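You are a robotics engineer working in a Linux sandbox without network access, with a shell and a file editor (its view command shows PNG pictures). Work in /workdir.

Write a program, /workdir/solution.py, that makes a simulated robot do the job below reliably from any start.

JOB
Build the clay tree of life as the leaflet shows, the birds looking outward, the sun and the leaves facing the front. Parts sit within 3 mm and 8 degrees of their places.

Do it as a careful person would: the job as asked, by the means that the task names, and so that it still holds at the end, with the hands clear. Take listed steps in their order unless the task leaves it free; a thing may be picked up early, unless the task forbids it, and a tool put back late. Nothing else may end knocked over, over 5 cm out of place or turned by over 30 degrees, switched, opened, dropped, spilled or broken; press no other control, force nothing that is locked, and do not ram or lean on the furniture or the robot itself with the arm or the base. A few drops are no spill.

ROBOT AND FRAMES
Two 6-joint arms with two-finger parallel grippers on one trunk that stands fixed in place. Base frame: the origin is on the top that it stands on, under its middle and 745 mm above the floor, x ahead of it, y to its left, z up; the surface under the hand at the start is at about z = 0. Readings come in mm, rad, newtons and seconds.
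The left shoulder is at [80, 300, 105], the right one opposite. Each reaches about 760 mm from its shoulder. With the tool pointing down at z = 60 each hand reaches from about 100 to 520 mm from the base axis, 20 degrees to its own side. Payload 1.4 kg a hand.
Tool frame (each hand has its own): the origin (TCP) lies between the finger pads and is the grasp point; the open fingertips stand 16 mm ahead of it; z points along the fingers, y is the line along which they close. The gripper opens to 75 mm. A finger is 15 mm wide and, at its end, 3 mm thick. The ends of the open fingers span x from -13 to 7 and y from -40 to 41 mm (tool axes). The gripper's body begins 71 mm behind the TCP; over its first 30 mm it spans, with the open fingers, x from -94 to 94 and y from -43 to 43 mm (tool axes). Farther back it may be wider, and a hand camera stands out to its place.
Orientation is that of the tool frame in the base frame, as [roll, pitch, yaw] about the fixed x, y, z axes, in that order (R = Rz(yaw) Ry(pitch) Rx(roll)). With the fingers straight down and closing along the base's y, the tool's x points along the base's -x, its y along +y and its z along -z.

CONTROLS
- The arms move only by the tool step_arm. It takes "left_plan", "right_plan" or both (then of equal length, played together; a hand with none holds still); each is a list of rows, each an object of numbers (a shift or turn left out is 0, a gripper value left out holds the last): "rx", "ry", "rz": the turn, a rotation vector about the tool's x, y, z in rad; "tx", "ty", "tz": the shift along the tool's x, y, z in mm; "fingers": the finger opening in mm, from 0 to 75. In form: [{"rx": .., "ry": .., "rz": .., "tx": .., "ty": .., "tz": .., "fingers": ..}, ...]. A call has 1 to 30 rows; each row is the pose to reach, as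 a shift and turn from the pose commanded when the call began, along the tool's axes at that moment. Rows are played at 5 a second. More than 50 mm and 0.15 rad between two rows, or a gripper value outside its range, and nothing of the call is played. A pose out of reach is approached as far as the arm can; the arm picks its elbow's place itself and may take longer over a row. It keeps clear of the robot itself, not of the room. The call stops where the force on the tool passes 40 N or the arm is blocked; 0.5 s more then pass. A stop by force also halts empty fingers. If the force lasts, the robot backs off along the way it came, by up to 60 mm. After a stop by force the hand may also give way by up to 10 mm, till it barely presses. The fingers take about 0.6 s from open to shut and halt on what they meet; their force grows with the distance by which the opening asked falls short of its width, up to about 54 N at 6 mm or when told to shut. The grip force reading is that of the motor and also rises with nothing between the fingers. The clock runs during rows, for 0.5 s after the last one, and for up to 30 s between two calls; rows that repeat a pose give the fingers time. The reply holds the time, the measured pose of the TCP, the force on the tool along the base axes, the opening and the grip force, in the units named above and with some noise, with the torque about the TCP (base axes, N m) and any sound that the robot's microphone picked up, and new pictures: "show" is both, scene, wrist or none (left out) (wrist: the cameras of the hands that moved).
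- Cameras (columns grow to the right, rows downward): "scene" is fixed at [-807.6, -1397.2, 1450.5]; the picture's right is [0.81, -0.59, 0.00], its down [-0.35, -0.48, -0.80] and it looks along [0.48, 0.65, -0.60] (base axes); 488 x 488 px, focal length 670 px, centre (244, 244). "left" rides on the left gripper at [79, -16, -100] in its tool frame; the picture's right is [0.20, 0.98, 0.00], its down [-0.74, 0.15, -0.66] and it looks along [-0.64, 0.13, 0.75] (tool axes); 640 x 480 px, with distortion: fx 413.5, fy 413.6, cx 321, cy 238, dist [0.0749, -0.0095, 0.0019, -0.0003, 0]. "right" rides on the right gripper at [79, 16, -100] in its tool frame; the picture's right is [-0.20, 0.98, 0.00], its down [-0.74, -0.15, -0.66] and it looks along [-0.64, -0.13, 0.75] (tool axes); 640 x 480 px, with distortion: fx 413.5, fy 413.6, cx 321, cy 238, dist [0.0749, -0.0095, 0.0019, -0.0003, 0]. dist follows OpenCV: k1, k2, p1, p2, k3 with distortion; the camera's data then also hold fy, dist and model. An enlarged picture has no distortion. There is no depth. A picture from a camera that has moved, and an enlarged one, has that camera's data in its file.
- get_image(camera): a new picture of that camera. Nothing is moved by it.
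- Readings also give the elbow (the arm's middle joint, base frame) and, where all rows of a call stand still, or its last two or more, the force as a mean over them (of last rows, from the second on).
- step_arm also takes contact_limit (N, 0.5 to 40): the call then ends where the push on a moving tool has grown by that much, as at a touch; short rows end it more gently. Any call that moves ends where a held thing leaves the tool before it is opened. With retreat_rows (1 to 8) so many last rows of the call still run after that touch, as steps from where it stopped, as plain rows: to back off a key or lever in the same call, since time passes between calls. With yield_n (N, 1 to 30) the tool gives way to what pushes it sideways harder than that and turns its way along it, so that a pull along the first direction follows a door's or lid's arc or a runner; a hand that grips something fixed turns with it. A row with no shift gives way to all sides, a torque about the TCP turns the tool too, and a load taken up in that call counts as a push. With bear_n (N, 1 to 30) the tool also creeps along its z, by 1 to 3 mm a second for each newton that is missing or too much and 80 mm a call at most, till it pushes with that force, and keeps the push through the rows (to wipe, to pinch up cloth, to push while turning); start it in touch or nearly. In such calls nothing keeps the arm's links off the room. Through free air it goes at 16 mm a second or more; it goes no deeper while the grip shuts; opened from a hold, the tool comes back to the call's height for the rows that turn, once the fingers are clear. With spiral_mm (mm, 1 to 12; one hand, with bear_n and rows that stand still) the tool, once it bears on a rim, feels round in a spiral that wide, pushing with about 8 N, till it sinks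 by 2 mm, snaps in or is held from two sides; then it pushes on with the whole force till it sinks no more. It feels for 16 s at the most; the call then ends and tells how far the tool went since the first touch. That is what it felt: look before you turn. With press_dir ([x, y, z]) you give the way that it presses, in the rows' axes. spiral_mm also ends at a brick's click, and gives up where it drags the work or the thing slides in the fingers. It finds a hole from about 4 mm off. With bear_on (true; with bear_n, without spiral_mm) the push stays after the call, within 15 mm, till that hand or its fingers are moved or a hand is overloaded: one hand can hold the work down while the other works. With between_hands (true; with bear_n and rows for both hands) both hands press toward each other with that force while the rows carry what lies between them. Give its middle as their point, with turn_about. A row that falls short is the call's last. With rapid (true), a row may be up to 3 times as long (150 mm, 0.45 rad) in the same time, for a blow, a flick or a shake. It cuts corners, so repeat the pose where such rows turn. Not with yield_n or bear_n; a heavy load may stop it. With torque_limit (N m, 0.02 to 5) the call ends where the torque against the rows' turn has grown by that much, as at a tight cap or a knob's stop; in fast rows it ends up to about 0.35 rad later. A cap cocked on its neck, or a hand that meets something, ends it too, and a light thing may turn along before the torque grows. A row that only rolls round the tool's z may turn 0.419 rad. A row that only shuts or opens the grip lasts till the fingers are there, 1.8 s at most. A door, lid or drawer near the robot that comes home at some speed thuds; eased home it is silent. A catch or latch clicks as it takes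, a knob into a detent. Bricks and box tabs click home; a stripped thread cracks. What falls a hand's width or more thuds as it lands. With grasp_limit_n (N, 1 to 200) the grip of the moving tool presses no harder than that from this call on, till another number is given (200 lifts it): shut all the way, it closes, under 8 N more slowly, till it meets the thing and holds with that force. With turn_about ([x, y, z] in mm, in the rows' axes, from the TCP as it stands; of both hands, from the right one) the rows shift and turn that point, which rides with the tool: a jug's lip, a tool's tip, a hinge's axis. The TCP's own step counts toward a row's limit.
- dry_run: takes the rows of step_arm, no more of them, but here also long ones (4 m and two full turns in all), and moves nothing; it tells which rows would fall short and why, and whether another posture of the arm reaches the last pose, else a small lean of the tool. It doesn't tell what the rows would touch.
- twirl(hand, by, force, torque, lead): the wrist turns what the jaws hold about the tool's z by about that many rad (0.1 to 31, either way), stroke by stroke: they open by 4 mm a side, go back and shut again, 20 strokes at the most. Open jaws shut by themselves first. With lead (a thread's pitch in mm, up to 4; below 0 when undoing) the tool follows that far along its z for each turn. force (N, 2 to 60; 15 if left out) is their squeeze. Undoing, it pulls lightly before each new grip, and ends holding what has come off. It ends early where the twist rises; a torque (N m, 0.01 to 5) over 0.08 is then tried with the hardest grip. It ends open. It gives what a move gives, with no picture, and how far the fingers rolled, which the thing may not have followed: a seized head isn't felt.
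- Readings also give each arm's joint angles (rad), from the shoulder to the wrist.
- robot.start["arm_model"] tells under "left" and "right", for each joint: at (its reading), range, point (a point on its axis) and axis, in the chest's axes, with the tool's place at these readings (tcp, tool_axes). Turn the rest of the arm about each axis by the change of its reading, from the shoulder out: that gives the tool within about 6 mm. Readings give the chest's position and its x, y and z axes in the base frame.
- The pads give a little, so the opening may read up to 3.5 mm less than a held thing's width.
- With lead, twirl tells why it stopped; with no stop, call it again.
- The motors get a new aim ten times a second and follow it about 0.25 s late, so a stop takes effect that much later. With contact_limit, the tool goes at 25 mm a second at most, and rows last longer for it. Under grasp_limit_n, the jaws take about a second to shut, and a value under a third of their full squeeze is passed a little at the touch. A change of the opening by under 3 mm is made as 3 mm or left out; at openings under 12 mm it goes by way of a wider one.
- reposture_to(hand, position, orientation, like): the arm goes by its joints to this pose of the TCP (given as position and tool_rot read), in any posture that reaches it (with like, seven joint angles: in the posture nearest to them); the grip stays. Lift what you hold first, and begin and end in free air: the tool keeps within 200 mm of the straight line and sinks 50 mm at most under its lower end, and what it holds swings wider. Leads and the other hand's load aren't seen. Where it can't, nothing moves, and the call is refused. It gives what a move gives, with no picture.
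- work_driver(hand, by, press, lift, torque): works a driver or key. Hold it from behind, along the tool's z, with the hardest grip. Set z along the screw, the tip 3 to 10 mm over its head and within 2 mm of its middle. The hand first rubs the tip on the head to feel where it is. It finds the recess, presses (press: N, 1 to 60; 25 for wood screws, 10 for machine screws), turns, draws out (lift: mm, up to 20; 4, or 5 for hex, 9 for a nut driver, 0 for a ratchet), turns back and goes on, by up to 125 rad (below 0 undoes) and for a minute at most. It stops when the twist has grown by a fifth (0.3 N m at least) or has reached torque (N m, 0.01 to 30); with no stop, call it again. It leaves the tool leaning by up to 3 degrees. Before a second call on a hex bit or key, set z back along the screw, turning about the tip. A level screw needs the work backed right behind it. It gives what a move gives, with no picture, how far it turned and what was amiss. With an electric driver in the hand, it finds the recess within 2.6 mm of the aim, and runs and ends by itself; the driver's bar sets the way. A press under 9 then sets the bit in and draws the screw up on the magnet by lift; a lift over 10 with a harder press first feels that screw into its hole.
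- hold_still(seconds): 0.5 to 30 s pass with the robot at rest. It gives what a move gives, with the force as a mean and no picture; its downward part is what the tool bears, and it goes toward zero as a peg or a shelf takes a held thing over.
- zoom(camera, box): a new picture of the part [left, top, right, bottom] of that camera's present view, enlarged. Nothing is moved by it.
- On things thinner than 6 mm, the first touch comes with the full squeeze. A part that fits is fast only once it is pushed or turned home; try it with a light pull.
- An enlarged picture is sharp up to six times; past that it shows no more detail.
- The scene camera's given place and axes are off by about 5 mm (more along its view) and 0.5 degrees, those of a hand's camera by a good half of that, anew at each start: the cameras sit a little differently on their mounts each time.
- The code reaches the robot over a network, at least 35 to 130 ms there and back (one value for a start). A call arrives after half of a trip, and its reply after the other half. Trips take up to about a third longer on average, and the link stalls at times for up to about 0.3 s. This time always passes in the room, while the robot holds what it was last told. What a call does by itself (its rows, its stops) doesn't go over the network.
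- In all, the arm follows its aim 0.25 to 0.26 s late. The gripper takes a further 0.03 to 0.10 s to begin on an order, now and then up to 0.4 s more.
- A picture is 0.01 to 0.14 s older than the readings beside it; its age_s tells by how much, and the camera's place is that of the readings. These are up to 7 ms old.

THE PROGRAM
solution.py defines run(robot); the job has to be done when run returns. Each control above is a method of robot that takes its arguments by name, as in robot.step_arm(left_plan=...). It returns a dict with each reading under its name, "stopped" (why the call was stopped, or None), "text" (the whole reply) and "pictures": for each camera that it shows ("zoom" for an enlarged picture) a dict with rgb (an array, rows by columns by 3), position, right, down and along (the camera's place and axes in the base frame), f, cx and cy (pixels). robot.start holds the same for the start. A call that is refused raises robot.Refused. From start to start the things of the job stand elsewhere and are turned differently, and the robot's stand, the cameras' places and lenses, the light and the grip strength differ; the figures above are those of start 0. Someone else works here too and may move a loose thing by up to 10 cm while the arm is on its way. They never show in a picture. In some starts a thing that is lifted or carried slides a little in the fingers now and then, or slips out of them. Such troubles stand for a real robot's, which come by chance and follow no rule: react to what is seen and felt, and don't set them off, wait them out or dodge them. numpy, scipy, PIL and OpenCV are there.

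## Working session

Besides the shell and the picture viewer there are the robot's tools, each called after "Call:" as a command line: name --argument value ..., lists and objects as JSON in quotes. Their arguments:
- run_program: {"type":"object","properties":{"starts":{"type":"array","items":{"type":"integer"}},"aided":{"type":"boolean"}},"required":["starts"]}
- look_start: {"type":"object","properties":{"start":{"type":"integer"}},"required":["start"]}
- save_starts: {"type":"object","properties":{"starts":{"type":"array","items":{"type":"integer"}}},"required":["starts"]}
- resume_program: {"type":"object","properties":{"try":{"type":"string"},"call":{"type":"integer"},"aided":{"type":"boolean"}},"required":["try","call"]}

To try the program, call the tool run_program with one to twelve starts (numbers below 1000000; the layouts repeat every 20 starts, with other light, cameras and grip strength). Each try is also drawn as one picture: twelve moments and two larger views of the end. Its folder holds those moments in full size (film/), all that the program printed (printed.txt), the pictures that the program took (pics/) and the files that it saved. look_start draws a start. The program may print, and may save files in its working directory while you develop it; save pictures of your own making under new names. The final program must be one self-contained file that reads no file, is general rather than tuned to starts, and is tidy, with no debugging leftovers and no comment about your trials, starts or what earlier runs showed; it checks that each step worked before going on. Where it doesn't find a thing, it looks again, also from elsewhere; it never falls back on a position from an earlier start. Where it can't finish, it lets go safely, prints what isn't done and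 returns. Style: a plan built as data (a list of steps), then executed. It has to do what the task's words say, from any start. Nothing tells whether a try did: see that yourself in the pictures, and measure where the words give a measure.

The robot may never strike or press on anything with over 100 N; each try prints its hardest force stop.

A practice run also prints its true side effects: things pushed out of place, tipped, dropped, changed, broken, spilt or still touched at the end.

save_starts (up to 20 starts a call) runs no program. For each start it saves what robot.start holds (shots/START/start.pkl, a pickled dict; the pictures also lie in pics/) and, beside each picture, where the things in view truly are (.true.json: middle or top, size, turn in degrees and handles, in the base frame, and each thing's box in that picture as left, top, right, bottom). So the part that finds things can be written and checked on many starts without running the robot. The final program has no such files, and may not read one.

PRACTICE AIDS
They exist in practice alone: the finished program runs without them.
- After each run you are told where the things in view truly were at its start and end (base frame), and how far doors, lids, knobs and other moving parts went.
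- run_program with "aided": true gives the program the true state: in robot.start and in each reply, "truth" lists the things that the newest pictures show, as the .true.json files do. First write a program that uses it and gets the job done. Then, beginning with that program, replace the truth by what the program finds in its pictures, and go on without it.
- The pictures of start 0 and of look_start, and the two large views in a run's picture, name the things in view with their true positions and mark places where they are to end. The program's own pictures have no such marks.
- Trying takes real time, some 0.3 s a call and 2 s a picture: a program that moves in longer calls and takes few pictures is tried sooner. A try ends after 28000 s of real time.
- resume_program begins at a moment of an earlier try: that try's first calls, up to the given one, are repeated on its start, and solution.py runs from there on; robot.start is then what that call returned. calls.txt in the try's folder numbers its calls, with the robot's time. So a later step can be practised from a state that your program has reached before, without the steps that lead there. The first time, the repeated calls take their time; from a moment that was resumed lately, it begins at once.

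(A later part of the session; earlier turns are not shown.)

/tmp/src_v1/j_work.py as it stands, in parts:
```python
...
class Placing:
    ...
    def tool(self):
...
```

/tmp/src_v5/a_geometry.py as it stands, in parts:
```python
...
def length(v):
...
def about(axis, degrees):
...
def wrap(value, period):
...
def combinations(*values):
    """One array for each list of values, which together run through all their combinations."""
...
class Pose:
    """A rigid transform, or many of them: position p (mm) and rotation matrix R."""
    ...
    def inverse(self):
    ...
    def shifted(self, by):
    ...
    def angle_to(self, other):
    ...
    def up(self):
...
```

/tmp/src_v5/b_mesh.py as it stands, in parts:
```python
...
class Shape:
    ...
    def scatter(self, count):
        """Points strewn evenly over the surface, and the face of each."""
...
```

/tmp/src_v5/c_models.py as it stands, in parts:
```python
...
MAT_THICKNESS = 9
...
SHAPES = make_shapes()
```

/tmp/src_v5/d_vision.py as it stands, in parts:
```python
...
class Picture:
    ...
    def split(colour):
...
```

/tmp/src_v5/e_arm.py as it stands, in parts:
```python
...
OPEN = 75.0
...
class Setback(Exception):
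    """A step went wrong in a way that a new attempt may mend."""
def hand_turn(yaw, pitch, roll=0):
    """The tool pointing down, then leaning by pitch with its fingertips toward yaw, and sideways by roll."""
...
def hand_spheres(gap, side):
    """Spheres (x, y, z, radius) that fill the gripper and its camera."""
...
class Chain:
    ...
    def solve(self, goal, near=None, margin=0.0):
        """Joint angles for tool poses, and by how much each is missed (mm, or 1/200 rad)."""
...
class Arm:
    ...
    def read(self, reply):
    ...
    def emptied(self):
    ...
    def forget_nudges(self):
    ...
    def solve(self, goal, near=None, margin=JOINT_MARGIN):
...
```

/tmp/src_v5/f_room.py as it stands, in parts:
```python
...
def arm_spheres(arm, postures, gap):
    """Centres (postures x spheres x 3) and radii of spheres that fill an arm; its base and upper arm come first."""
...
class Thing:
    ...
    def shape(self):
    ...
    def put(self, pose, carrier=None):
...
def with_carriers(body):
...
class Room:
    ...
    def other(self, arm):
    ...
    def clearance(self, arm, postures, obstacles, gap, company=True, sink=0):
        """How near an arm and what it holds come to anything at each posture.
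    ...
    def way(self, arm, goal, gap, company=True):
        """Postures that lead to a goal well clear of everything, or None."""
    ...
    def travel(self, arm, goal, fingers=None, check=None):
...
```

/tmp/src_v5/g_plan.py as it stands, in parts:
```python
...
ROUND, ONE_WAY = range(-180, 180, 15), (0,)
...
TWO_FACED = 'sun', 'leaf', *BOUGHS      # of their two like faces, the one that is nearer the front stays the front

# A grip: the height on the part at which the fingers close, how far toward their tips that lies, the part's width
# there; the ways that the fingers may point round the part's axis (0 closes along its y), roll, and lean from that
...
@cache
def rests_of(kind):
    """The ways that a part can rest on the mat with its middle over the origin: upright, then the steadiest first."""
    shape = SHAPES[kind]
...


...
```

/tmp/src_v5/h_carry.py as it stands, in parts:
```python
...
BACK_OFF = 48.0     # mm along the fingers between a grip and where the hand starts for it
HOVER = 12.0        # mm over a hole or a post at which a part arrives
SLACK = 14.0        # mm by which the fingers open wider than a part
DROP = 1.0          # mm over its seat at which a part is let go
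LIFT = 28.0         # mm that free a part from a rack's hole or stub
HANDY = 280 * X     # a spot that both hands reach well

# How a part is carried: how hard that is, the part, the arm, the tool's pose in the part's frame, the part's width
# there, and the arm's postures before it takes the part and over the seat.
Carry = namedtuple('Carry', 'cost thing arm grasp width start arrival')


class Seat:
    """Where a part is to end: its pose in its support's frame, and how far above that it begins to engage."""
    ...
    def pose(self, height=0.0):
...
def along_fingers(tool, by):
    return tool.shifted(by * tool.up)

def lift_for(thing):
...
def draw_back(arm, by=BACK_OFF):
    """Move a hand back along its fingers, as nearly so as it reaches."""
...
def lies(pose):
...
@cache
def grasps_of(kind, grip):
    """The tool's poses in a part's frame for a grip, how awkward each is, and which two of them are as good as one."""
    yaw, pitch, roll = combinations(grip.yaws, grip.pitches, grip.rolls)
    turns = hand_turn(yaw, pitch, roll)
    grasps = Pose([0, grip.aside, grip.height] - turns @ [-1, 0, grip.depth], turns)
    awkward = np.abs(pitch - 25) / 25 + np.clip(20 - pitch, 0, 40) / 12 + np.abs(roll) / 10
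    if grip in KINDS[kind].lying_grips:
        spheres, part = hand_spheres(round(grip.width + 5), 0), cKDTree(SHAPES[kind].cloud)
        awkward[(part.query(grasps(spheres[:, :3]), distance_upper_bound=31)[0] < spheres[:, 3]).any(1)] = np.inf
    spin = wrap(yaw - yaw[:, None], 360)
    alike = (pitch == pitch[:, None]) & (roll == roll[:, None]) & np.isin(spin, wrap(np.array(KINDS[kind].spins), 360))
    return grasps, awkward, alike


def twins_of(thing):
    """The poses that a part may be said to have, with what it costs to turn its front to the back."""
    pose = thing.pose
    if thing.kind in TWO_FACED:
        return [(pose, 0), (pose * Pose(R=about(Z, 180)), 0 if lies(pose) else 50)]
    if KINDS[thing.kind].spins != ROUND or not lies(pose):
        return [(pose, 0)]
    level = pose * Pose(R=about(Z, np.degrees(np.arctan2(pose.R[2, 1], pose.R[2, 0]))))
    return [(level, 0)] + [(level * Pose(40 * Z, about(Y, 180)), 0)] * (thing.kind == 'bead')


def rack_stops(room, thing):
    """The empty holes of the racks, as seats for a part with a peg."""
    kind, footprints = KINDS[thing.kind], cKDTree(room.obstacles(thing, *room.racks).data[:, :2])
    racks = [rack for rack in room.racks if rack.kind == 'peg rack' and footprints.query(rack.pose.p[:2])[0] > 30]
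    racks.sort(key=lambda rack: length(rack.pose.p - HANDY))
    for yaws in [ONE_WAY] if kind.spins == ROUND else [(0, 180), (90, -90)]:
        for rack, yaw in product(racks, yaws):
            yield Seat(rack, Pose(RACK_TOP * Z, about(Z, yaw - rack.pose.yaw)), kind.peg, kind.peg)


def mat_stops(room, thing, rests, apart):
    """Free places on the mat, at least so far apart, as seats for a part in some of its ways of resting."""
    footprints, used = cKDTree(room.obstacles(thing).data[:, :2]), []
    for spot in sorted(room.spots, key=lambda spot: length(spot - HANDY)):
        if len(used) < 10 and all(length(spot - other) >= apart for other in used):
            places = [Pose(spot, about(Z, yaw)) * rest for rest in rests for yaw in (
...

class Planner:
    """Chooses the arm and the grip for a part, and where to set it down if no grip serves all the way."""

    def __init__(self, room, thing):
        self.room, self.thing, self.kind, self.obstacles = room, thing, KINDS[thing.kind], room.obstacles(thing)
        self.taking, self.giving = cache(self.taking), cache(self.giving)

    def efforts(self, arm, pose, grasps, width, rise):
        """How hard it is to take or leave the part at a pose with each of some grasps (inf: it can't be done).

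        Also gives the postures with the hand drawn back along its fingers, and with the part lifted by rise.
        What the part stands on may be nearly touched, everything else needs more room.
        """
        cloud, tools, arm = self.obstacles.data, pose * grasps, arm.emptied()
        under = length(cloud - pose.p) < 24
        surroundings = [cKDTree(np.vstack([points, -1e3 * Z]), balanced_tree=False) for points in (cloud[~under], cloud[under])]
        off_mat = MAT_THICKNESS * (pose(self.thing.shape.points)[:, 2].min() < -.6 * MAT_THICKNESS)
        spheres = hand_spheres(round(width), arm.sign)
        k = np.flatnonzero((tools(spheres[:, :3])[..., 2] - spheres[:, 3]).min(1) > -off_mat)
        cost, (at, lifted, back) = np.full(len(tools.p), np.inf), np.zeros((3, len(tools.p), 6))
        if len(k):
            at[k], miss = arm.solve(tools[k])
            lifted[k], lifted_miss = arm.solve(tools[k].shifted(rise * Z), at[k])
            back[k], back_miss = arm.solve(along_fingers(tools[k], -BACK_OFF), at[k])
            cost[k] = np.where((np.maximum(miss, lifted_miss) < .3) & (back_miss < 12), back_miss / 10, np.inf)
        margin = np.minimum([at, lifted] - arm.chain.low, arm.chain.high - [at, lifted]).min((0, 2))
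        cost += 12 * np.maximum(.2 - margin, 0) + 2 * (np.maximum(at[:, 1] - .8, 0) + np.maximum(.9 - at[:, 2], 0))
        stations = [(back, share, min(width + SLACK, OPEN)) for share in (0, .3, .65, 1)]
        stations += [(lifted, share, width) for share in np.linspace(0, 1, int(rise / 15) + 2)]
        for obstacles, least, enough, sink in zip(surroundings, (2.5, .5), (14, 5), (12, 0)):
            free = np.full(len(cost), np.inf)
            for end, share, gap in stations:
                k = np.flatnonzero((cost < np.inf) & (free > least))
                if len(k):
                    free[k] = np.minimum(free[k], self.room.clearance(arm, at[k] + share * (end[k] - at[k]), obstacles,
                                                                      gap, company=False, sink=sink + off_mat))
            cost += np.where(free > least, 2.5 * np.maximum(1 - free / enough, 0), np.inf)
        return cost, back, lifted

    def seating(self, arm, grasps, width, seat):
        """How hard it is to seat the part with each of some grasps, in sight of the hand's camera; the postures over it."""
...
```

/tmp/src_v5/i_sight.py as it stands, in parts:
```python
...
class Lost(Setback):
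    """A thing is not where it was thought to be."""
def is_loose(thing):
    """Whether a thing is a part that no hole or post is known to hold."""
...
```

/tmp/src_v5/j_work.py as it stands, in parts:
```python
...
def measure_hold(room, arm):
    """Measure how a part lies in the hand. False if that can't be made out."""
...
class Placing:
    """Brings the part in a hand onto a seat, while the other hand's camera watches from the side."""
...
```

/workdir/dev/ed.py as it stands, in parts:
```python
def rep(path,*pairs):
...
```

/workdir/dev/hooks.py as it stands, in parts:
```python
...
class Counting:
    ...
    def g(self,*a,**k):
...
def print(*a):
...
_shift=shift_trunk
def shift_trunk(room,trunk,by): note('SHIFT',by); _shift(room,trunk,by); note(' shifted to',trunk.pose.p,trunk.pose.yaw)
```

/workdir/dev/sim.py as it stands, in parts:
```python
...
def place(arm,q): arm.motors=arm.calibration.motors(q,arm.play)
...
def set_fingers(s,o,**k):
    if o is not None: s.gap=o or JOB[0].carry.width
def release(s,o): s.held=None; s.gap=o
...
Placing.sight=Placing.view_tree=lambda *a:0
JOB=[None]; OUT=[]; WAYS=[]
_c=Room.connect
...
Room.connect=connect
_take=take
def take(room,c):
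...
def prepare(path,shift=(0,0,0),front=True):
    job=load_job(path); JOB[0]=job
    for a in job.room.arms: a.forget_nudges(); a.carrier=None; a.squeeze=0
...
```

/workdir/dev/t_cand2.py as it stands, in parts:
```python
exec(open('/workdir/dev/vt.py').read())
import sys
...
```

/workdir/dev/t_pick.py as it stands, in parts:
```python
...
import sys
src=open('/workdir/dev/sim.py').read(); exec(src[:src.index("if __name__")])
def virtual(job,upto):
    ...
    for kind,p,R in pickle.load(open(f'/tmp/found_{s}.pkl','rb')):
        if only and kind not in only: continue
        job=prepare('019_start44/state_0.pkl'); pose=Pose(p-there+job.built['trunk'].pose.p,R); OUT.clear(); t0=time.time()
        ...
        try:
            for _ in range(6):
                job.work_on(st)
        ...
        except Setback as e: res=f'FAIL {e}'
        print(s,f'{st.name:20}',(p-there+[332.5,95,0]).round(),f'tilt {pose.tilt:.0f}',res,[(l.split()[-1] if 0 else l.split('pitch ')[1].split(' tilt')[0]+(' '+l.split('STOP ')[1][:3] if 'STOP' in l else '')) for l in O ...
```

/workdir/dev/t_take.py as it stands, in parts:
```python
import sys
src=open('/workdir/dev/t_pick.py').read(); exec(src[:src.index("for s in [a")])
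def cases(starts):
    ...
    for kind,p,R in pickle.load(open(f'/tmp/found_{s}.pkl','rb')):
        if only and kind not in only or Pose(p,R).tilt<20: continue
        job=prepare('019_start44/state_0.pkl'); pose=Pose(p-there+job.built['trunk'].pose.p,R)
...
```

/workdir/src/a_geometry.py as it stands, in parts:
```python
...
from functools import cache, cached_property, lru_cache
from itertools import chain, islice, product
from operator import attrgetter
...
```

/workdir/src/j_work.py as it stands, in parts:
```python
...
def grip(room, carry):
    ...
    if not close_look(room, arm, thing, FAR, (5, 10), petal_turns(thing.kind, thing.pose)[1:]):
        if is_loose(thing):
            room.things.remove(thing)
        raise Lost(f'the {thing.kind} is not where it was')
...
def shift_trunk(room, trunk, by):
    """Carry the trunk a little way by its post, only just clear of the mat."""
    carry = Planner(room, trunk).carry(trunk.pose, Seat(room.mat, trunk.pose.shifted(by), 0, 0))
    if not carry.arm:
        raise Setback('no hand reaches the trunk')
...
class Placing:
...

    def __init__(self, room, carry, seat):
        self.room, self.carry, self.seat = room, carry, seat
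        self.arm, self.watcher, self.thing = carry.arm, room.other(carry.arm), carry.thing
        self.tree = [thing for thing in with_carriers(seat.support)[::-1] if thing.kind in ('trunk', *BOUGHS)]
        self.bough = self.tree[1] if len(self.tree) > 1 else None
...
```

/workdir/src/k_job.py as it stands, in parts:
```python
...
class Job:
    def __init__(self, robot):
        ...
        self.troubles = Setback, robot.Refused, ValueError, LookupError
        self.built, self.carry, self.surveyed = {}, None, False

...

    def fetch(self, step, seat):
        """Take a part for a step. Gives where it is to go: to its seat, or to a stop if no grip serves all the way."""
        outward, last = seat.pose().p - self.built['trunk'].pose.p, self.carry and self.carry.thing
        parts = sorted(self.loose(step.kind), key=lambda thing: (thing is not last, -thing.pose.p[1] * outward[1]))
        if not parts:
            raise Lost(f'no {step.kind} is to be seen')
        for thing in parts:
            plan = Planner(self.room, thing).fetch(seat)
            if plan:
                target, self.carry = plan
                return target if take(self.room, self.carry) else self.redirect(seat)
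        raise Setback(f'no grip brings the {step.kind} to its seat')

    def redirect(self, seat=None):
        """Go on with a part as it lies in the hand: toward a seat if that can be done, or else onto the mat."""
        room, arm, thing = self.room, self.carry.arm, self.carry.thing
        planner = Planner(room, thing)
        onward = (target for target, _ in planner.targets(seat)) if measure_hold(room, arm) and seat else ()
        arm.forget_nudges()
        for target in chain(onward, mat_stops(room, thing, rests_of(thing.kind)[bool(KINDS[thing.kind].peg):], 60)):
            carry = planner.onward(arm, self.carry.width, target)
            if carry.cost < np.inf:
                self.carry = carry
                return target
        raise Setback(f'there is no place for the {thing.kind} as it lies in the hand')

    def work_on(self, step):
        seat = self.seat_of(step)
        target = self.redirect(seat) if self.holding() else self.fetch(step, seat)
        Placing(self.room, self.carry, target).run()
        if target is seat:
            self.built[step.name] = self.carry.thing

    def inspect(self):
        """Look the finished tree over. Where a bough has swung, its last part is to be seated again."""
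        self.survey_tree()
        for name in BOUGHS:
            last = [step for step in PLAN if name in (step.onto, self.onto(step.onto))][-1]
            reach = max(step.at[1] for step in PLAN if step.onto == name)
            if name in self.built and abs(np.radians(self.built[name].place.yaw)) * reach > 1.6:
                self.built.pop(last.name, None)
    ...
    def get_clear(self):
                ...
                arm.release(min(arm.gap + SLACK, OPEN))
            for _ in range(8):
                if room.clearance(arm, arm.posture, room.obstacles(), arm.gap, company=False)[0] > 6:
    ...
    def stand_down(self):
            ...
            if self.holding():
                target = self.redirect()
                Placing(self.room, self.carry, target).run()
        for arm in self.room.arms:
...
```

```bash
cd /workdir; echo "class Refused(Exception): pass" >> dev/vt.py
python3 - <<'EOF'
import sys,re; sys.path.insert(0,'/workdir/dev')
from ed import rep
s=open('src/g_plan.py').read()
a=s.index('# A grip: the height'); b=s.index('@cache\ndef rests_of')
s=s[:a]+'''# A grip on an upright part: the height at which the fingers close, how far toward their tips that lies, the part's
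# width there; the ways that the fingers may point round the part's axis (0 closes along its y), and roll.
Grip = namedtuple('Grip', 'height depth width yaws rolls', defaults=[ROUND, (0,)])
ALONG_X, ALONG_Y = (-90, 90), (0, 180)
ACROSS_LIMBS = -120, -105, -90, -75, -60, -50, 50, 60, 75, 90, 105, 120

# A kind of part: the turns about its axis that leave it as it was, its peg's length, and its grips, the surest first.
Kind = namedtuple('Kind', 'spins peg grips')
KINDS = {
    'trunk': Kind(ONE_WAY, 0, [Grip(142, 3, 14, ALONG_X + ALONG_Y)]),
    'long bough': Kind(ONE_WAY, 0, [Grip(15, 9, 37, ACROSS_LIMBS)]),
    'short bough': Kind(ONE_WAY, 0, [Grip(15, 9, 37, ACROSS_LIMBS)]),
    'bead': Kind(ROUND, 0, [Grip(20, 2, 40)]),
    'sun': Kind(ONE_WAY, 0, [Grip(47, 3, 14, ALONG_X)]),
    'bird': Kind(ONE_WAY, 14, [Grip(17, 7, 21, ALONG_X, (0, -6, 6, -12, 12))]),
    'pink flower': Kind(ROUND, 14, [Grip(21, 3, 33)]),
    'yellow flower': Kind(ROUND, 14, [Grip(21, 3, 33)]),
    'holder': Kind(ROUND, 14, [Grip(21.5, 10, 24.5)]),
    'pear': Kind(ROUND, 14, [Grip(15, 6, 24)]),
    'apple': Kind(ROUND, 14, [Grip(15.5, 5, 25.5)]),
    'leaf': Kind(ONE_WAY, 14, [Grip(25, 8, 8, ALONG_X), Grip(18.5, 6, 22, ALONG_Y)]),
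    'candle': Kind(ROUND, 0, [Grip(48, 0, 14)]),
}


'''+s[b:]
open('src/g_plan.py','w').write(s)

s=open('src/h_carry.py').read()
a=s.index('@cache\ndef grasps_of'); b=s.index('def rack_stops')
s=s[:a]+'''@cache
def grasps_of(kind, grip):
    """The tool's poses in a part's frame for a grip, how awkward each is, and which two of them are as good as one."""
    yaw, pitch, roll = combinations(grip.yaws, range(0, 85, 5), grip.rolls)
    turns = hand_turn(yaw, pitch, roll)
    awkward = np.abs(pitch - 25) / 25 + np.clip(20 - pitch, 0, 40) / 12 + np.abs(roll) / 10
    spin = wrap(yaw - yaw[:, None], 360)
    alike = (pitch == pitch[:, None]) & (roll == roll[:, None]) & np.isin(spin, wrap(np.array(KINDS[kind].spins), 360))
    return Pose(grip.height * Z - turns @ [-1, 0, grip.depth], turns), awkward, alike


def pinches_along(shape, axes):
    """Where two flat pads can meet a shape along the y of some axes: the middles, the widths, how unsure each hold is."""
    local = shape.scatter(30000)[0] @ axes
    cells = np.round(local[:, ::2] / 2).astype(int)
    sides = np.full((2, *np.ptp(cells, axis=0) + 7), -1e3)
    for side, sign in zip(sides, (1, -1)):
        np.maximum.at(side, tuple((cells - cells.min(0) + 3).T), sign * local[:, 1])
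    pads = np.lib.stride_tricks.sliding_window_view(sides, (7, 7), (1, 2))
    reach = pads.max((3, 4))
    touch = pads > reach[..., None, None] - .5
    u, v = np.nonzero(touch[..., 2:5, 2:5].any((3, 4)).all(0) & (np.abs(reach.sum(0) - 32) < 27))
    reach, touch = reach[:, u, v], touch[:, u, v]
    middles = np.insert(2. * (np.c_[u, v] + cells.min(0)), 1, (reach[0] - reach[1]) / 2, axis=1) @ axes.T
    area, lever = touch.sum((2, 3)), length(np.cross(middles - shape.middle, axes[:, 1]))
    aside = length(np.einsum('snuv,kuv->snk', touch, np.indices((7, 7)) - 3)) / area
    doubts = (8 / area + aside / 2).sum(0) + lever / 25 + (lever * shape.volume / 5e6) ** 2
    order = np.argsort(doubts)
    k = order[np.unique(np.floor(middles[order] @ axes / 8)[:, ::2], axis=0, return_index=True)[1]]
    return middles[k], reach.sum(0)[k], doubts[k]


def pinches_of(thing):
    """Grasps from above on a part, however it lies: in groups (the part's width, the grasps, how unsure each is)."""
    yaw, rise = np.array([(yaw, rise) for rise in range(0, 91, 15) for yaw in range(0, 360 if rise else 180, (
        15 if rise < 60 else 30 if rise < 90 else 360))]).T
    lines = [(axes, *pinch) for axes in about(Z, yaw) @ about(X, rise) if abs(thing.pose.R[2] @ axes[:, 1]) < .6
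             for pinch in zip(*pinches_along(thing.shape, axes))]
    axes, middles, widths, doubts = map(np.array, zip(*sorted(lines, key=lambda line: line[-1])[:150]))
    k, angle, flip, depth = combinations(range(len(axes)), range(0, 360, 15), (0, 180), (6, 11.5))
    k = k.astype(int)
    turns = axes[k] @ about(Y, angle) @ about(Z, flip)
    grasps, widths = Pose(middles[k] - turns[..., 2] * depth[:, None] + turns[..., 0], turns), np.ceil(widths[k] / 2) * 2
    for width in np.unique(widths):
        some = np.flatnonzero((widths == width) & ((thing.pose.R @ turns)[:, 2, 2] < -.55))
        spheres = hand_spheres(round(width + 3), 0)
        near = cKDTree(thing.shape.cloud).query(grasps[some](spheres[:, :3]), distance_upper_bound=31)[0]
        some = some[(near > spheres[:, 3]).all(1)]
        yield width, grasps[some], doubts[k[some]] + depth[some] / 6


def flips_of(thing):
    """The turns after which a part looks as before, with what it costs to have its front at the back."""
    if thing.kind in TWO_FACED:
        return [(Pose(), 0), (Pose(R=about(Z, 180)), 0 if lies(thing.pose) else 50)]
    return [(Pose(), 0)] + [(Pose(40 * Z, about(Y, 180)), 0)] * (thing.kind == 'bead' and bool(lies(thing.pose)))


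def apart(a, b):
    """How far two sets of spheres (centres, radii) are from one another, with a margin that grows with their size."""
    return (cdist(a[0], b[0]) - 1.25 * (a[1][:, None] + b[1])).min() - 1.5


'''+s[b:]
a=s.index('class Planner:')
s=s[:a]+'''class Planner:
    """Chooses the arm and the grip that bring a part to a seat, and the way round if no grip serves all the way."""

    def __init__(self, room, thing, seat):
        self.room, self.thing, self.kind, self.obstacles = room, thing, KINDS[thing.kind], room.obstacles(thing)
        self.taking, self.giving, self.left_with = map(cache, (self.taking, self.giving, self.left_with))
        self.seat, (self.known_targets,) = seat, tee(self.find_targets(), 1)

    def efforts(self, arm, pose, grasps, width, rise, away=BACK_OFF):
        """How hard it is to take or leave the part at a pose with each of some grasps (inf: it can't be done).

        Also gives the postures with the hand drawn away along its fingers, and with the part lifted by rise.
        What the part stands on may be nearly touched, everything else needs more room.
        """
        cloud, tools, arm = self.obstacles.data, pose * grasps, arm.emptied()
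        under = length(cloud - pose.p) < 24
        surroundings = [cKDTree(np.vstack([points, -1e3 * Z]), balanced_tree=False) for points in (cloud[~under], cloud[under])]
        off_mat = MAT_THICKNESS * (pose(self.thing.shape.points)[:, 2].min() < -.6 * MAT_THICKNESS)
        spheres = hand_spheres(round(width), arm.sign)
        k = np.flatnonzero((tools(spheres[:, :3])[..., 2] - spheres[:, 3]).min(1) > -off_mat)
        cost, (at, lifted, back) = np.full(len(tools.p), np.inf), np.zeros((3, len(tools.p), 6))
        if len(k):
            at[k], miss = arm.solve(tools[k])
            k = k[miss < .3]
        if len(k):
            lifted[k], miss = arm.solve(tools[k].shifted(rise * Z), at[k])
            back[k], back_miss = arm.solve(along_fingers(tools[k], -away), at[k])
            cost[k] = np.where((miss < .3) & (back_miss < 12), back_miss / 10, np.inf)
        margin = np.minimum([at, lifted] - arm.chain.low, arm.chain.high - [at, lifted]).min((0, 2))
        cost += 12 * np.maximum(.2 - margin, 0) + 2 * (np.maximum(at[:, 1] - .8, 0) + np.maximum(.9 - at[:, 2], 0))
        stations = [(back, share, min(width + SLACK, OPEN)) for share in (0, .3, .65, 1)]
        stations += [(lifted, share, width) for share in np.linspace(0, 1, int(rise / 15) + 2)]
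        for obstacles, least, enough, sink in zip(surroundings, (2.5, .5), (14, 5), (12, 0)):
            free = np.full(len(cost), np.inf)
            for end, share, gap in stations:
                k = np.flatnonzero((cost < np.inf) & (free > least))
                if len(k):
                    free[k] = np.minimum(free[k], self.room.clearance(arm, at[k] + share * (end[k] - at[k]), obstacles,
                                                                      gap, company=False, sink=sink + off_mat))
            cost += np.where(free > least, 2.5 * np.maximum(1 - free / enough, 0), np.inf)
        return cost, back, lifted

    def seating(self, arm, grasps, width, seat):
        """How hard it is to seat the part with each of some grasps, in sight of the hand's camera; the postures over it."""
        cost, _, over = self.efforts(arm, seat.pose(DROP), grasps, width, seat.rise + HOVER)
        cameras = (seat.pose(seat.rise) * grasps)(arm.calibration.mount.p)
        sight = np.linspace(seat.support.pose(seat.mouth), cameras, 24)[6:]
        return cost + 2 * (self.obstacles.query(sight, distance_upper_bound=4)[0].min(0) < 4), over

    def taking(self, arm, grip, start):
        grasps, awkward, _ = grasps_of(self.thing.kind, grip)
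        cost, before, _ = self.efforts(arm, start, grasps, grip.width, lift_for(self.thing))
        return cost + awkward, before

    def giving(self, arm, grip, seat):
        return self.seating(arm, grasps_of(self.thing.kind, grip)[0], grip.width, seat)

    def carry(self, start, seat):
        """The arm and grip that can best take the part from an upright pose to a seat."""
        best = NO_CARRY
        for arm, grip in product(self.room.arms, self.kind.grips):
            taking, before = self.taking(arm, grip, start)
            if taking.min() >= best.cost:
                continue
            (giving, over), (grasps, _, alike) = self.giving(arm, grip, seat), grasps_of(self.thing.kind, grip)
            a, b = np.nonzero(alike & (taking < np.inf)[:, None] & (giving < np.inf))
            cost = taking[a] + giving[b] + .3 * np.abs(before[a] - over[b]).max(1) + length(seat.pose().p - start.p) / 120
            cost += 3 * (grip is not self.kind.grips[0])
            if cost.min(initial=np.inf) < best.cost:
                a, b = a[cost.argmin()], b[cost.argmin()]
                best = Carry(cost.min(), self.thing, arm, grasps[a], grip.width, before[a], over[b], seat)
        return best

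    def find_targets(self):
        room, thing, targets = self.room, self.thing, [(self.seat, 0)]
        yield targets[0]
        for stop in rack_stops(room, thing) if self.kind.peg else mat_stops(room, thing, rests_of(thing.kind)[:1], 30):
            start = stop.pose()
            left = min(self.carry(start, target).cost + left for target, left in targets[:12])
            if left < np.inf:
                targets.append((stop, left + 3))
                yield targets[-1]

    def targets(self):
        """The seat, then stops from which the part can be brought on to it, each with the effort that is then left."""
        return copy(self.known_targets)

    def best_of(self, carry_to):
        """Of the carries to the targets that carry_to(flip, target) gives, the easiest, and the flip that it is for."""
        options = []
        for target, left in self.targets():
            options += [(carry._replace(cost=carry.cost + left + penalty), flip, penalty)
                        for flip, penalty in flips_of(self.thing) for carry in [carry_to(flip, target)] if carry.arm]
            if sum(not option[-1] for option in options) >= (1 if target is self.seat else 5):
                break
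        return min(options, key=lambda option: option[0].cost, default=(NO_CARRY, Pose()))[:2]

    def onward(self, hold, seat):
        """The carry to a seat of the part as it lies in a hand."""
        spins = np.array(self.kind.spins)
        cost, over = self.seating(hold.arm, Pose(np.zeros((len(spins), 3)), about(Z, spins)) * hold.grasp, hold.width, seat)
        cost += .3 * np.abs(over - hold.arm.posture).max(1)
        return hold._replace(cost=cost.min(), arrival=over[cost.argmin()], target=seat) if cost.min() < np.inf else NO_CARRY

    def left_with(self, arm, grip):
        """The effort that is left once an arm holds the part with each grasp of a grip."""
        _, awkward, alike = grasps_of(self.thing.kind, grip)
        left = np.min([self.giving(arm, grip, target)[0] + left for target, left in islice(self.targets(), 8)], 0)
        return np.where(alike, left, np.inf).min(1) + awkward + 3 * (grip is not self.kind.grips[0])

    def handover(self, hold):
        """The carry that holds the part out to the other hand; its target is the carry with which that one takes it."""
        def hand(arm, grasp, width):
            spheres = hand_spheres(round(width + SLACK), arm.sign)
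            return along_fingers(grasp, np.array([[0], [-12], [-28]]))(spheres[:, :3]).reshape(-1, 3), np.tile(spheres[:, 3], 3)

        taker, giving_hand = self.room.other(hold.arm), hand(hold.arm, hold.grasp, hold.width - SLACK / 2)
        for grip in self.kind.grips:
            grasps, left = grasps_of(self.thing.kind, grip)[0], self.left_with(taker, grip)
            usable = [k for k in np.argsort(left) if left[k] < np.inf and grasps.up[k] @ hold.grasp.up < .5]
            k = list(islice((k for k in usable if apart(giving_hand, hand(taker, grasps[k], grip.width)) > 0), 16))
            for spot in MEETINGS if k else ():
                carry = self.meeting(hold, grasps[k], grip.width, left[k], Pose(spot))
                if carry.arm:
                    return carry
        return NO_CARRY

    def meeting(self, hold, grasps, width, left, spot):
        """The best handover at a spot, the other hand taking the part with one of some grasps."""
        giver, taker = hold.arm, self.room.other(hold.arm)
        turns = hand_turn(*combinations(range(-180, 180, 20), range(10, 111, 20), (-60, -30, 0, 30, 60))) @ hold.grasp.R.T
        places = Pose(-turns @ self.thing.shape.middle, turns)
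        giving, gone, offered = self.efforts(giver, spot, places * hold.grasp, hold.width, 0, ARMS_LENGTH)
        free = self.obstacles.query((spot * places)(self.thing.shape.cloud[::20]), distance_upper_bound=30)[0].min(1) > 29
        a, b = combinations(np.flatnonzero(free & (giving < 4)), range(len(left))).reshape(2, -1).astype(int)
        taking, before, taken = self.efforts(taker, spot, places[a] * grasps[b], width, 0, ARMS_LENGTH)
        cost = giving[a] + taking + left[b] + 5
        for k in np.argsort(cost)[:30]:
            spheres = [list(zip(centres, repeat(radii))) for centres, radii in (
                arm_spheres(giver.emptied(), np.array([offered[a[k]], gone[a[k]]]), hold.width),
                arm_spheres(taker, np.array([taken[k], before[k]]), width + SLACK))]
            if cost[k] < np.inf and all(apart(*pair) > least for pair, least in zip(product(*spheres), (0, 25, 10))):
                return hold._replace(cost=cost[k], arrival=offered[a[k]],
                                     target=Carry(0, self.thing, taker, grasps[b[k]], width, before[k]))
        return NO_CARRY

    def way_on(self, hold):
        """The next carry for the part as it lies in a hand, and the flip that it is for."""
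        def flipped(flip):
            return hold._replace(grasp=flip.inverse() * hold.grasp)

        best = self.best_of(lambda flip, target: self.onward(flipped(flip), target))
        for flip in [flip for flip, penalty in flips_of(self.thing) if not penalty]:
            if not best[0].arm:
                best = self.handover(flipped(flip)), flip
        return best

    def pinchings(self):
        """Unlike carries that pick the part up however it lies, the easiest first."""
        carries, given = [], []
        for (width, grasps, doubts), arm in product(pinches_of(self.thing), self.room.arms):
            cost, before, _ = self.efforts(arm, self.thing.pose, grasps, width, LIFT)
            carries += [Carry(cost[k] + doubts[k], self.thing, arm, grasps[k], width, before[k])
                        for k in np.flatnonzero(cost < np.inf)]
        for carry in sorted(carries, key=COST):
            if not any(carry.arm is other.arm and carry.grasp.angle_to(other.grasp) < 20
                       and length(carry.grasp.p - other.grasp.p) < 12 for other in given):
                given.append(carry)
                yield carry

    def snatch(self):
        """A carry that only picks the part up; if possible so that there is a way on."""
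        options = []
        for carry in islice(self.pinchings(), 40):
            options.append(carry._replace(cost=carry.cost + min(self.way_on(carry)[0].cost / 2, 100)))
            if sum(option.cost < 100 for option in options) > 5:
                break
        return min(options, key=COST, default=NO_CARRY)

    def relabelled(self, carry, flip):
        self.thing.put(self.thing.pose * flip, self.thing.carrier)
        return carry

    def fetch(self):
        """The carry that takes the part up, toward its seat if it stands upright."""
        starts = {}
        carry = NO_CARRY if lies(self.thing.pose) else self.relabelled(*self.best_of(
            lambda flip, target: self.carry(starts.setdefault(flip.yaw, self.thing.pose * flip), target)))
        return carry if carry.arm else self.snatch()
'''
s=s.replace('''Carry = namedtuple('Carry', 'cost thing arm grasp width start arrival')
''','''Carry = namedtuple('Carry', 'cost thing arm grasp width start arrival target', defaults=[None] * 7)
NO_CARRY, COST = Carry(np.inf), attrgetter('cost')
''').replace('''# there, and the arm's postures before it takes the part and over the seat.''','''# there, the arm's postures before it takes the part and over its target, and that target.''').replace('''both hands reach well
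''','''both hands reach well
MEETINGS = (260, -40, 200), (230, 20, 250), (320, -90, 240)     # where a part may go from hand to hand
ARMS_LENGTH = 90.0  # mm along the fingers between such a part and where a hand starts for it
''').replace("return tool.shifted(by * tool.up)","return tool.shifted(by * tool.up)")
open('src/h_carry.py','w').write(s)
rep('a_geometry','from itertools import chain, islice, product','from itertools import chain, islice, product, repeat, tee')

rep('j_work','''        if is_loose(thing):
            room.things.remove(thing)''','''        if is_loose(thing) and thing.carrier not in room.arms:
            room.things.remove(thing)''',
'''def shift_trunk(''','''def hand_over(room, offer):
    """Hold a part out to the other hand, and let that one take it."""
    room.travel(offer.arm, offer.arrival)
    measure_hold(room, offer.arm)
    try:
        grip(room, offer.target)
    finally:
        leaving = offer if offer.target.arm.held else offer.target
        leaving.arm.release(min(leaving.width + SLACK, OPEN))
        draw_back(leaving.arm, ARMS_LENGTH)
        for arm in room.arms:
            arm.forget_nudges()


def shift_trunk(''',
'''    carry = Planner(room, trunk).carry(trunk.pose, Seat(room.mat, trunk.pose.shifted(by), 0, 0))
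''','''    place = Seat(room.mat, trunk.pose.shifted(by), 0, 0)
    carry = Planner(room, trunk, place).carry(trunk.pose, place)
''','''    def __init__(self, room, carry, seat):
        self.room, self.carry, self.seat = room, carry, seat
''','''    def __init__(self, room, carry):
        self.room, self.carry, self.seat = room, carry, carry.target
''','with_carriers(seat.support)[::-1]','with_carriers(self.seat.support)[::-1]')
s=open('src/k_job.py').read()
a=s.index('    def fetch('); b=s.index('    def inspect(')
s=s[:a]+'''    def fetch(self, step, seat):
        """Take up a part for a step. False if the way on from there has yet to be found."""
        outward, last = seat.pose().p - self.built['trunk'].pose.p, self.carry.thing
        parts = sorted(self.loose(step.kind), key=lambda thing: (thing is not last, -thing.pose.p[1] * outward[1]))
        if not parts:
            raise Lost(f'no {step.kind} is to be seen')
        for thing in parts:
            carry = Planner(self.room, thing, seat).fetch()
            if carry.arm:
                self.carry = carry
                return take(self.room, carry) and carry.target
        raise Setback(f'no hand can take the {step.kind}')

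    def redirect(self, seat=None):
        """Find the way on for the part as it lies in the hand: toward a seat if there is one, or else onto the mat."""
        room, arm, thing = self.room, self.carry.arm, self.carry.thing
        planner, carry, seen = Planner(room, thing, seat), NO_CARRY, measure_hold(room, arm)
        arm.forget_nudges()
        hold = self.carry._replace(grasp=thing.place.inverse())
        if seen and seat:
            carry = planner.relabelled(*planner.way_on(hold))
        stops = mat_stops(room, thing, rests_of(thing.kind)[bool(KINDS[thing.kind].peg):], 60)
        self.carry = next(filter(attrgetter('arm'), chain([carry], (planner.onward(hold, stop) for stop in stops))), hold)
        if self.carry is hold:
            raise Setback(f'there is no place for the {thing.kind} as it lies in the hand')

    def work_on(self, step):
        seat = self.seat_of(step)
        if self.holding() or not self.fetch(step, seat):
            self.redirect(seat)
        if isinstance(self.carry.target, Carry):
            try:
                hand_over(self.room, self.carry)
            finally:
                self.carry = self.carry if self.carry.arm.held else self.carry.target
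            return
        Placing(self.room, self.carry).run()
        if self.carry.target is seat:
            self.built[step.name] = self.carry.thing

'''+s[b:]
s=s.replace("self.built, self.carry, self.surveyed = {}, None, False","self.built, self.carry, self.surveyed = {}, NO_CARRY, False").replace('''                target = self.redirect()
                Placing(self.room, self.carry, target).run()''','''                self.redirect()
                Placing(self.room, self.carry).run()''')
open('src/k_job.py','w').write(s)

s=open('dev/sim.py').read()
s=s.replace("s.gap=o or JOB[0].carry.width","s.gap=o or WIDTH[0]").replace("JOB=[None];","WIDTH=[0]; JOB=[None];")
a=s.index('_take=take'); b=s.index('_prun=')
s=s[:a]+'''_grip=grip
def grip(room,c):
    yw=lambda g:round(np.degrees(np.arctan2(-g.R[0,1],g.R[1,1]))); g=c.thing.pose*c.grasp; WIDTH[0]=c.width
    OUT.append(f"{c.thing.kind:14}{c.thing.pose.p.round()} {c.arm.side:5} yaw {yw(g)} pitch {np.degrees(np.arccos(-c.grasp.up[2])):.0f} w{c.width:.0f} at{c.grasp(8*Z).round().astype(int).tolist()} cost {c.cost:.1f}{' HAND' if c.thing.carrier in room.arms else ''} tilt {c.thing.pose.tilt:.0f}"); return _grip(room,c)
'''+s[b:]
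s=s.replace("job=load_job(path); JOB[0]=job","job=load_job(path); JOB[0]=job; job.carry=job.carry or NO_CARRY")
open('dev/sim.py','w').write(s)
s=open('dev/t_pick.py').read()
s=s.replace("""[(l.split()[-1] if 0 else l.split('pitch ')[1].split(' tilt')[0]+(' '+l.split('STOP ')[1][:3] if 'STOP' in l else '')) for l in OUT]""","""' | '.join(l.split('] ')[1][0]+' p'+l.split('pitch ')[1].split(' tilt')[0].replace(', ',',').replace('cost ','c')+(' >'+l.split('STOP ')[1][:3]+l.split('STOP ')[1].split('tilt')[1][:4] if 'STOP' in l else '') for l in OUT)""").replace("range(6)","range(8)").replace("if only and kind not in only: continue","if only and kind not in only or Pose(p,R).tilt<20: continue")
open('dev/t_pick.py','w').write(s)
EOF
time timeout 500 dev/py t_pick.py 11
```

```text
11 pear                 [406. 280.  18.] tilt 122 ok l p90 w6 at[2,0,-7] c7.7 | r p55 w24 at[-1,-1,13] c0.0 HAND 21s
11 apple                [ 440. -270.   22.] tilt 125 ok r p120 w6 at[-4,-1,-11] c11.1 | l p35 w26 at[1,0,12] c0.0 HAND 16s
11 long bough           [447. 191.  24.] tilt 105 ok l p90 w24 at[-4,9,11] c6.8 | r p50 w37 at[0,-1,15] c0.0 HAND 54s
11 left leaf            [315. 229.   7.] tilt 95 ok l p76 w24 at[6,-1,17] c9.5 3s
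11 short bough          [ 503. -259.   27.] tilt 121 FAIL no hand can take the short bough  2s
11 sun                  [ 393. -181.   23.] tilt 105 ok r p105 w38 at[2,1,10] c5.0 | l p40 w14 at[0,-2,43] c0.0 HAND 30s
11 right yellow flower  [ 292. -105.    8.] tilt 68 ok r p60 w22 at[-4,5,22] c5.9 23s
real	2m28.424s
user	2m28.109s
sys	0m0.247s
```

```bash
cd /workdir; (timeout 1500 dev/py t_pick.py 7 8 9 15 > /tmp/o1.txt 2>&1 & timeout 1500 dev/py t_pick.py 12 13 14 > /tmp/o2.txt 2>&1; wait); cat /tmp/o1.txt /tmp/o2.txt | cut -c1-260 | sed 's/  */ /g' | sort -k2,3
```

```text
Still running in the background as job /tmp/bash_jobs.1000/db3c21577e13 (pid 12098).
```

```bash
cat /tmp/bash_jobs.1000/db3c21577e13/stdout
```

```text
12 apple [ 438. -258. 3.] tilt 39 ok r p15 w28 at[0,0,16] c4.6 6s
13 apple [ 397. -272. 24.] tilt 179 ok r p165 w26 at[-1,2,9] c6.9 | l p35 w26 at[1,0,12] c0.0 HAND 17s
14 apple [ 447. -237. 13.] tilt 91 FAIL no hand can take the apple 2s
8 apple [335. -99. 24.] tilt 179 ok l p165 w26 at[0,0,8] c6.8 | r p35 w26 at[1,0,12] c0.0 HAND 18s
13 bead [407. 267. 18.] tilt 89 ok l p60 w42 at[2,0,20] c3.1 24s
14 bead [429. 268. 18.] tilt 90 ok l p90 w40 at[-6,-9,20] c5.2 | r p40 w40 at[1,-3,15] c0.0 HAND 47s
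7 left bird [326. 252. 8.] tilt 68 ok l p47 w14 at[5,-16,36] c8.1 37s
8 left candle [217. 261. -0.] tilt 91 FAIL no hand can take the candle 1s
12 left leaf [325. 225. 7.] tilt 95 FAIL there is no place for the leaf as it lies in the hand r p103 w22 at[-4,-3,17] c107.8 18s
14 left leaf [344. 197. 6.] tilt 95 FAIL no hand can take the leaf 1s
7 left leaf [366. 289. 7.] tilt 94 ok l p90 w6 at[-6,0,-11] c12.5 | r p30 w8 at[0,-1,24] c0.0 HAND 14s
9 left leaf [327. 218. 7.] tilt 95 FAIL no hand can take the leaf 1s
12 left pink flower [282. 324. 8.] tilt 68 ok l p75 w28 at[-12,0,21] c7.3 12s
7 left yellow flower [274. 380. 17.] tilt 46 ok l p47 w22 at[-6,-1,22] c5.1 12s
9 left yellow flower [306. 351. 8.] tilt 68 ok l p47 w22 at[-10,2,26] c6.5 6s
12 long bough [503. 321. 23.] tilt 111 FAIL no hand can take the long bough 2s
13 long bough [434. 169. 22.] tilt 101 ok l p101 w16 at[1,27,11] c7.1 | r p50 w37 at[0,-1,15] c0.0 HAND 58s
14 long bough [459. 281. 19.] tilt 91 ok l p90 w24 at[-4,9,11] c5.9 | r p50 w37 at[0,-1,15] c0.0 HAND 66s
15 long bough [513. 329. 19.] tilt 107 FAIL no hand can take the long bough 2s
7 long bough [410. 151. 23.] tilt 101 ok l p90 w24 at[-4,9,11] c5.9 | r p50 w37 at[0,-1,15] c0.0 HAND 61s
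8 long bough [502. 313. 24.] tilt 114 FAIL no hand can take the long bough 2s
8 pear [194. 147. 8.] tilt 121 ok l p90 w6 at[2,-1,-7] c7.7 | r p55 w24 at[-1,-1,13] c0.0 HAND 22s
12 pear [283. 352. 18.] tilt 123 ok l p135 w6 at[-2,0,-11] c9.8 | r p55 w24 at[-1,1,13] c0.0 HAND 17s
14 pear [310. 235. 18.] tilt 119 ok l p90 w6 at[2,1,-7] c7.7 | r p55 w24 at[-1,-1,13] c0.0 HAND 14s
13 right bird [ 286. -148. 7.] tilt 79 ok r p77 w42 at[2,4,23] c19.0 | l p35 w21 at[0,0,16] c0.0 HAND >peg 0 w | r p55 w21 at[0,0,16] c5.4 120s
14 right bird [ 240. -107. 7.] tilt 80 ok l p64 w44 at[3,3,25] c9.9 | r p32 w21 at[0,0,16] c0.0 HAND 92s
8 right bird [ 285. -191. 7.] tilt 69 ok r p90 w22 at[-4,-12,21] c7.5 48s
9 right bird [ 285. -142. 7.] tilt 79 ok l p79 w44 at[5,-9,16] c22.4 | r p51 w21 at[0,0,16] c0.0 HAND >peg 0 w | l p35 w21 at[0,0,16] c4.6 117s
9 right candle [ 217. -160. -1.] tilt 90 FAIL no hand can take the candle 1s
12 right holder [ 289. -232. 17.] tilt 76 ok r p60 w26 at[-3,2,19] c4.6 25s
15 right pink flower [ 329. -134. 7.] tilt 67 ok l p52 w22 at[-9,-3,25] c5.3 12s
12 right yellow flower [317. -74. 7.] tilt 69 ok r p60 w22 at[-4,-4,22] c6.7 26s
13 short bough [239. -2. 26.] tilt 114 ok l p90 w22 at[-10,1,11] c5.3 | r p45 w37 at[-1,-1,15] c0.0 HAND 84s
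9 short bough [426. 84. 24.] tilt 88 FAIL the left arm finds no free way l p90 w22 at[-5,-50,18] c8.9 100s
12 sun [ 399. -194. 22.] tilt 105 ok r p105 w38 at[2,1,10] c5.0 | l p40 w14 at[0,-2,43] c0.0 HAND 33s
14 sun [ 408. -336. 23.] tilt 106 ok r p120 w38 at[2,-1,10] c5.8 | l p40 w14 at[0,-2,43] c0.0 HAND 20s
15 sun [ 389. -283. 24.] tilt 106 ok r p105 w38 at[2,-1,10] c5.1 | l p40 w14 at[0,-2,43] c0.0 HAND 25s
8 sun [ 383. -337. 23.] tilt 105 ok r p135 w38 at[2,-1,11] c6.4 | l p40 w14 at[0,-2,43] c0.0 HAND 21s
9 sun [ 410. -231. 23.] tilt 106 ok r p135 w38 at[2,0,11] c5.2 | l p40 w14 at[0,-2,43] c0.0 HAND 29s
```

```bash
cd /workdir; cat > dev/t_pinch.py <<'EOF'
exec(open('/workdir/dev/vt.py').read())
for kind in sys.argv[1:]:
    S=SHAPES[kind]; rows=[]
    rnd=KINDS[kind].spins==ROUND
    for rise in range(0,91,15):
        for yaw in ([0] if rnd or rise==90 else range(0,360 if rise else 180,15)):
            ax=about(Z,yaw)@about(X,rise)
            for m,w,d in zip(*pinches_along(S,ax)): rows.append((d,yaw,rise,w,m))
    rows.sort(key=lambda r:r[0]); print(kind,len(rows))
    out=[]; last=[]
    for d,yaw,rise,w,m in rows:
        key=(abs(wrap(yaw,180))//1,rise,round(w/3),*np.round(np.abs(m)/6))
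        if key in last: continue
        last.append(key); out.append(f'{d:.1f}:y{yaw}r{rise} w{w:.0f} {m.round().astype(int).tolist()}'.replace(', ',','))
    print('  '+'; '.join(out[:22]))
EOF
dev/py t_pinch.py 'pink flower' holder pear apple candle bead leaf bird sun 'short bough'
```

```text
pink flower 26
  1.8:y0r90 w44 [0,0,8]; 2.3:y0r0 w6 [0,0,-8]; 3.0:y0r0 w6 [0,0,-10]; 3.3:y0r75 w43 [0,6,6]; 3.3:y0r0 w35 [0,0,24]; 3.5:y0r0 w13 [0,0,0]; 3.6:y0r45 w22 [0,-7,24]; 3.8:y0r15 w35 [0,1,21]; 4.0:y0r60 w43 [0,6,7]; 4.6:y0r0 w27 [-14,0,24]
holder 26
  1.2:y0r0 w25 [0,0,18]; 1.9:y0r0 w6 [0,0,-8]; 2.1:y0r0 w34 [0,0,10]; 2.6:y0r30 w32 [0,-2,15]; 2.6:y0r0 w6 [0,0,-10]; 2.7:y0r75 w38 [0,5,4]; 3.1:y0r30 w32 [0,-3,17]; 3.2:y0r0 w34 [0,0,6]; 3.5:y0r15 w32 [0,-2,14]; 3.5:y0r90 w36 [-4,4,4]; 3.6:y0r45 w30 [0,7,-2]; 4.0:y0r60 w38 [0,5,4]
pear 26
  1.4:y0r0 w24 [0,0,12]; 2.0:y0r0 w6 [0,0,-8]; 2.2:y0r30 w25 [0,-1,13]; 2.7:y0r0 w6 [0,0,-10]; 3.0:y0r0 w24 [0,0,16]; 3.0:y0r15 w26 [0,0,10]; 3.1:y0r0 w24 [0,0,6]; 3.7:y0r45 w28 [0,-4,18]; 4.0:y0r45 w28 [0,-3,17]; 4.1:y0r15 w26 [0,1,8]; 4.1:y0r75 w44 [0,2,8]; 8.9:y0r90 w48 [0,0,10]
apple 24
  0.9:y0r0 w26 [0,0,12]; 1.2:y0r45 w27 [0,0,14]; 2.0:y0r0 w6 [0,0,-8]; 2.2:y0r0 w26 [0,0,16]; 2.6:y0r30 w28 [0,0,14]; 2.7:y0r0 w6 [0,0,-10]; 2.7:y0r75 w40 [0,3,5]; 3.2:y0r0 w26 [0,0,6]; 3.7:y0r15 w28 [0,0,12]; 8.9:y0r90 w42 [0,0,7]
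candle 20
  0.8:y0r0 w14 [0,0,36]; 0.9:y0r0 w14 [0,0,40]; 1.0:y0r0 w14 [0,0,30]; 1.2:y0r0 w14 [0,0,48]; 1.4:y0r0 w14 [0,0,22]; 1.5:y0r0 w14 [0,0,56]; 1.7:y0r0 w14 [0,0,14]; 1.8:y0r0 w14 [0,0,64]; 2.0:y0r0 w14 [0,0,6]; 4.8:y0r0 w14 [0,0,72]
bead 51
  1.1:y0r0 w42 [0,0,20]; 1.1:y0r90 w40 [-8,10,20]; 1.1:y0r90 w40 [-10,8,20]; 1.2:y0r90 w40 [2,-12,20]; 1.2:y0r90 w40 [12,-2,20]; 1.5:y0r90 w40 [-8,8,20]; 1.7:y0r90 w40 [-10,10,20]; 2.8:y0r90 w40 [0,-16,20]; 2.9:y0r90 w40 [16,0,20]; 2.9:y0r30 w43 [0,-3,29]; 3.2:y0r0 w32 [0,0,0]; 3.2:y0r0 w32 [0,0,40]; 3.2:y0r0 w42 [0,0,24]; 3.3:y0r15 w42 [0,0,21]; 3.4:y0r45 w51 [0,0,20]; 3.5:y0r60 w50 [0,0,20]; 3.5:y0r30 w43 [0,3,11]; 3.7:y0r90 w40 [8,-16,20]; 3.7:y0r90 w40 [16,-8,20]; 4.2:y0r30 w43 [0,4,9]; 4.3:y0r90 w40 [-10,-16,20]; 4.3:y0r90 w40 [16,10,20]
leaf 190
  1.0:y180r30 w21 [0,0,18]; 1.5:y0r0 w22 [0,1,18]; 1.6:y0r90 w49 [0,0,10]; 1.7:y180r15 w22 [0,1,18]; 1.7:y90r0 w7 [0,8,16]; 1.9:y90r0 w7 [0,8,14]; 1.9:y195r30 w22 [0,0,18]; 2.0:y0r0 w6 [0,0,-8]; 2.0:y15r0 w6 [0,0,-8]; 2.0:y30r0 w6 [0,0,-8]; 2.0:y45r0 w6 [0,0,-8]; 2.0:y60r0 w6 [0,0,-8]; 2.0:y75r0 w6 [0,0,-8]; 2.1:y90r0 w6 [0,0,-8]; 2.4:y90r0 w7 [0,8,24]; 2.5:y330r30 w21 [0,0,18]; 2.6:y90r0 w8 [0,0,14]; 2.6:y90r0 w7 [0,-10,16]; 2.6:y90r0 w8 [0,0,16]; 2.7:y90r0 w7 [0,-10,14]; 2.8:y0r0 w6 [0,0,-10]; 2.8:y15r0 w6 [0,0,-10]
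bird 354
  1.0:y90r0 w22 [0,0,16]; 1.5:y90r0 w22 [0,0,14]; 1.8:y90r0 w6 [0,22,24]; 2.1:y15r0 w6 [0,0,-8]; 2.1:y30r0 w6 [0,0,-8]; 2.1:y45r0 w6 [0,0,-8]; 2.1:y60r0 w6 [0,0,-8]; 2.1:y75r0 w6 [0,0,-8]; 2.1:y90r0 w6 [0,0,-8]; 2.3:y0r0 w6 [0,0,-8]; 2.3:y90r0 w22 [0,8,16]; 2.4:y90r15 w22 [0,0,16]; 2.8:y90r0 w22 [0,8,14]; 2.8:y0r30 w42 [0,4,23]; 2.8:y90r15 w22 [0,-2,15]; 2.9:y15r0 w6 [0,0,-10]; 2.9:y30r0 w6 [0,0,-10]; 2.9:y45r0 w6 [0,0,-10]; 2.9:y60r0 w6 [0,0,-10]; 2.9:y75r0 w6 [0,0,-10]; 2.9:y90r0 w6 [0,0,-10]; 2.9:y90r30 w22 [0,0,16]
sun 496
  1.2:y30r0 w38 [0,0,12]; 1.2:y45r0 w38 [0,0,12]; 1.2:y60r0 w38 [0,0,12]; 1.2:y75r0 w38 [0,0,12]; 1.2:y15r0 w38 [0,0,10]; 1.4:y90r0 w38 [0,0,10]; 1.4:y90r0 w15 [0,0,48]; 1.4:y0r0 w38 [0,0,10]; 1.9:y60r0 w38 [0,0,8]; 2.0:y165r0 w38 [0,0,8]; 2.2:y30r0 w38 [0,0,16]; 2.2:y45r0 w38 [0,0,16]; 2.2:y60r0 w38 [0,0,16]; 2.2:y75r0 w38 [0,0,16]; 2.3:y15r0 w38 [0,0,16]; 2.5:y0r0 w38 [0,0,16]; 2.5:y90r0 w38 [0,0,16]; 2.6:y30r0 w38 [0,0,6]; 2.6:y45r0 w38 [0,0,6]; 2.6:y105r0 w38 [0,0,6]; 2.8:y0r0 w38 [0,0,6]; 2.8:y90r0 w38 [0,0,6]
short bough 1163
  0.9:y75r0 w38 [0,0,12]; 0.9:y120r0 w38 [0,0,12]; 0.9:y45r0 w38 [0,0,12]; 0.9:y90r0 w38 [0,0,12]; 1.0:y0r90 w22 [-12,0,11]; 1.1:y0r90 w22 [0,-12,11]; 1.1:y0r90 w22 [-6,10,11]; 1.1:y0r90 w22 [10,6,11]; 1.2:y0r90 w22 [-8,8,11]; 1.8:y0r90 w22 [-10,10,11]; 1.8:y75r0 w38 [0,0,16]; 1.9:y120r0 w38 [0,0,16]; 1.9:y45r0 w38 [0,0,16]; 1.9:y90r0 w38 [0,0,16]; 2.1:y180r75 w23 [0,12,11]; 2.1:y90r75 w23 [12,0,11]; 2.3:y135r0 w38 [0,0,6]; 2.3:y75r0 w38 [0,0,6]; 2.3:y120r0 w38 [0,0,6]; 2.4:y90r0 w38 [0,0,6]; 2.6:y225r30 w40 [0,0,11]; 2.7:y0r60 w23 [0,11,11]
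```

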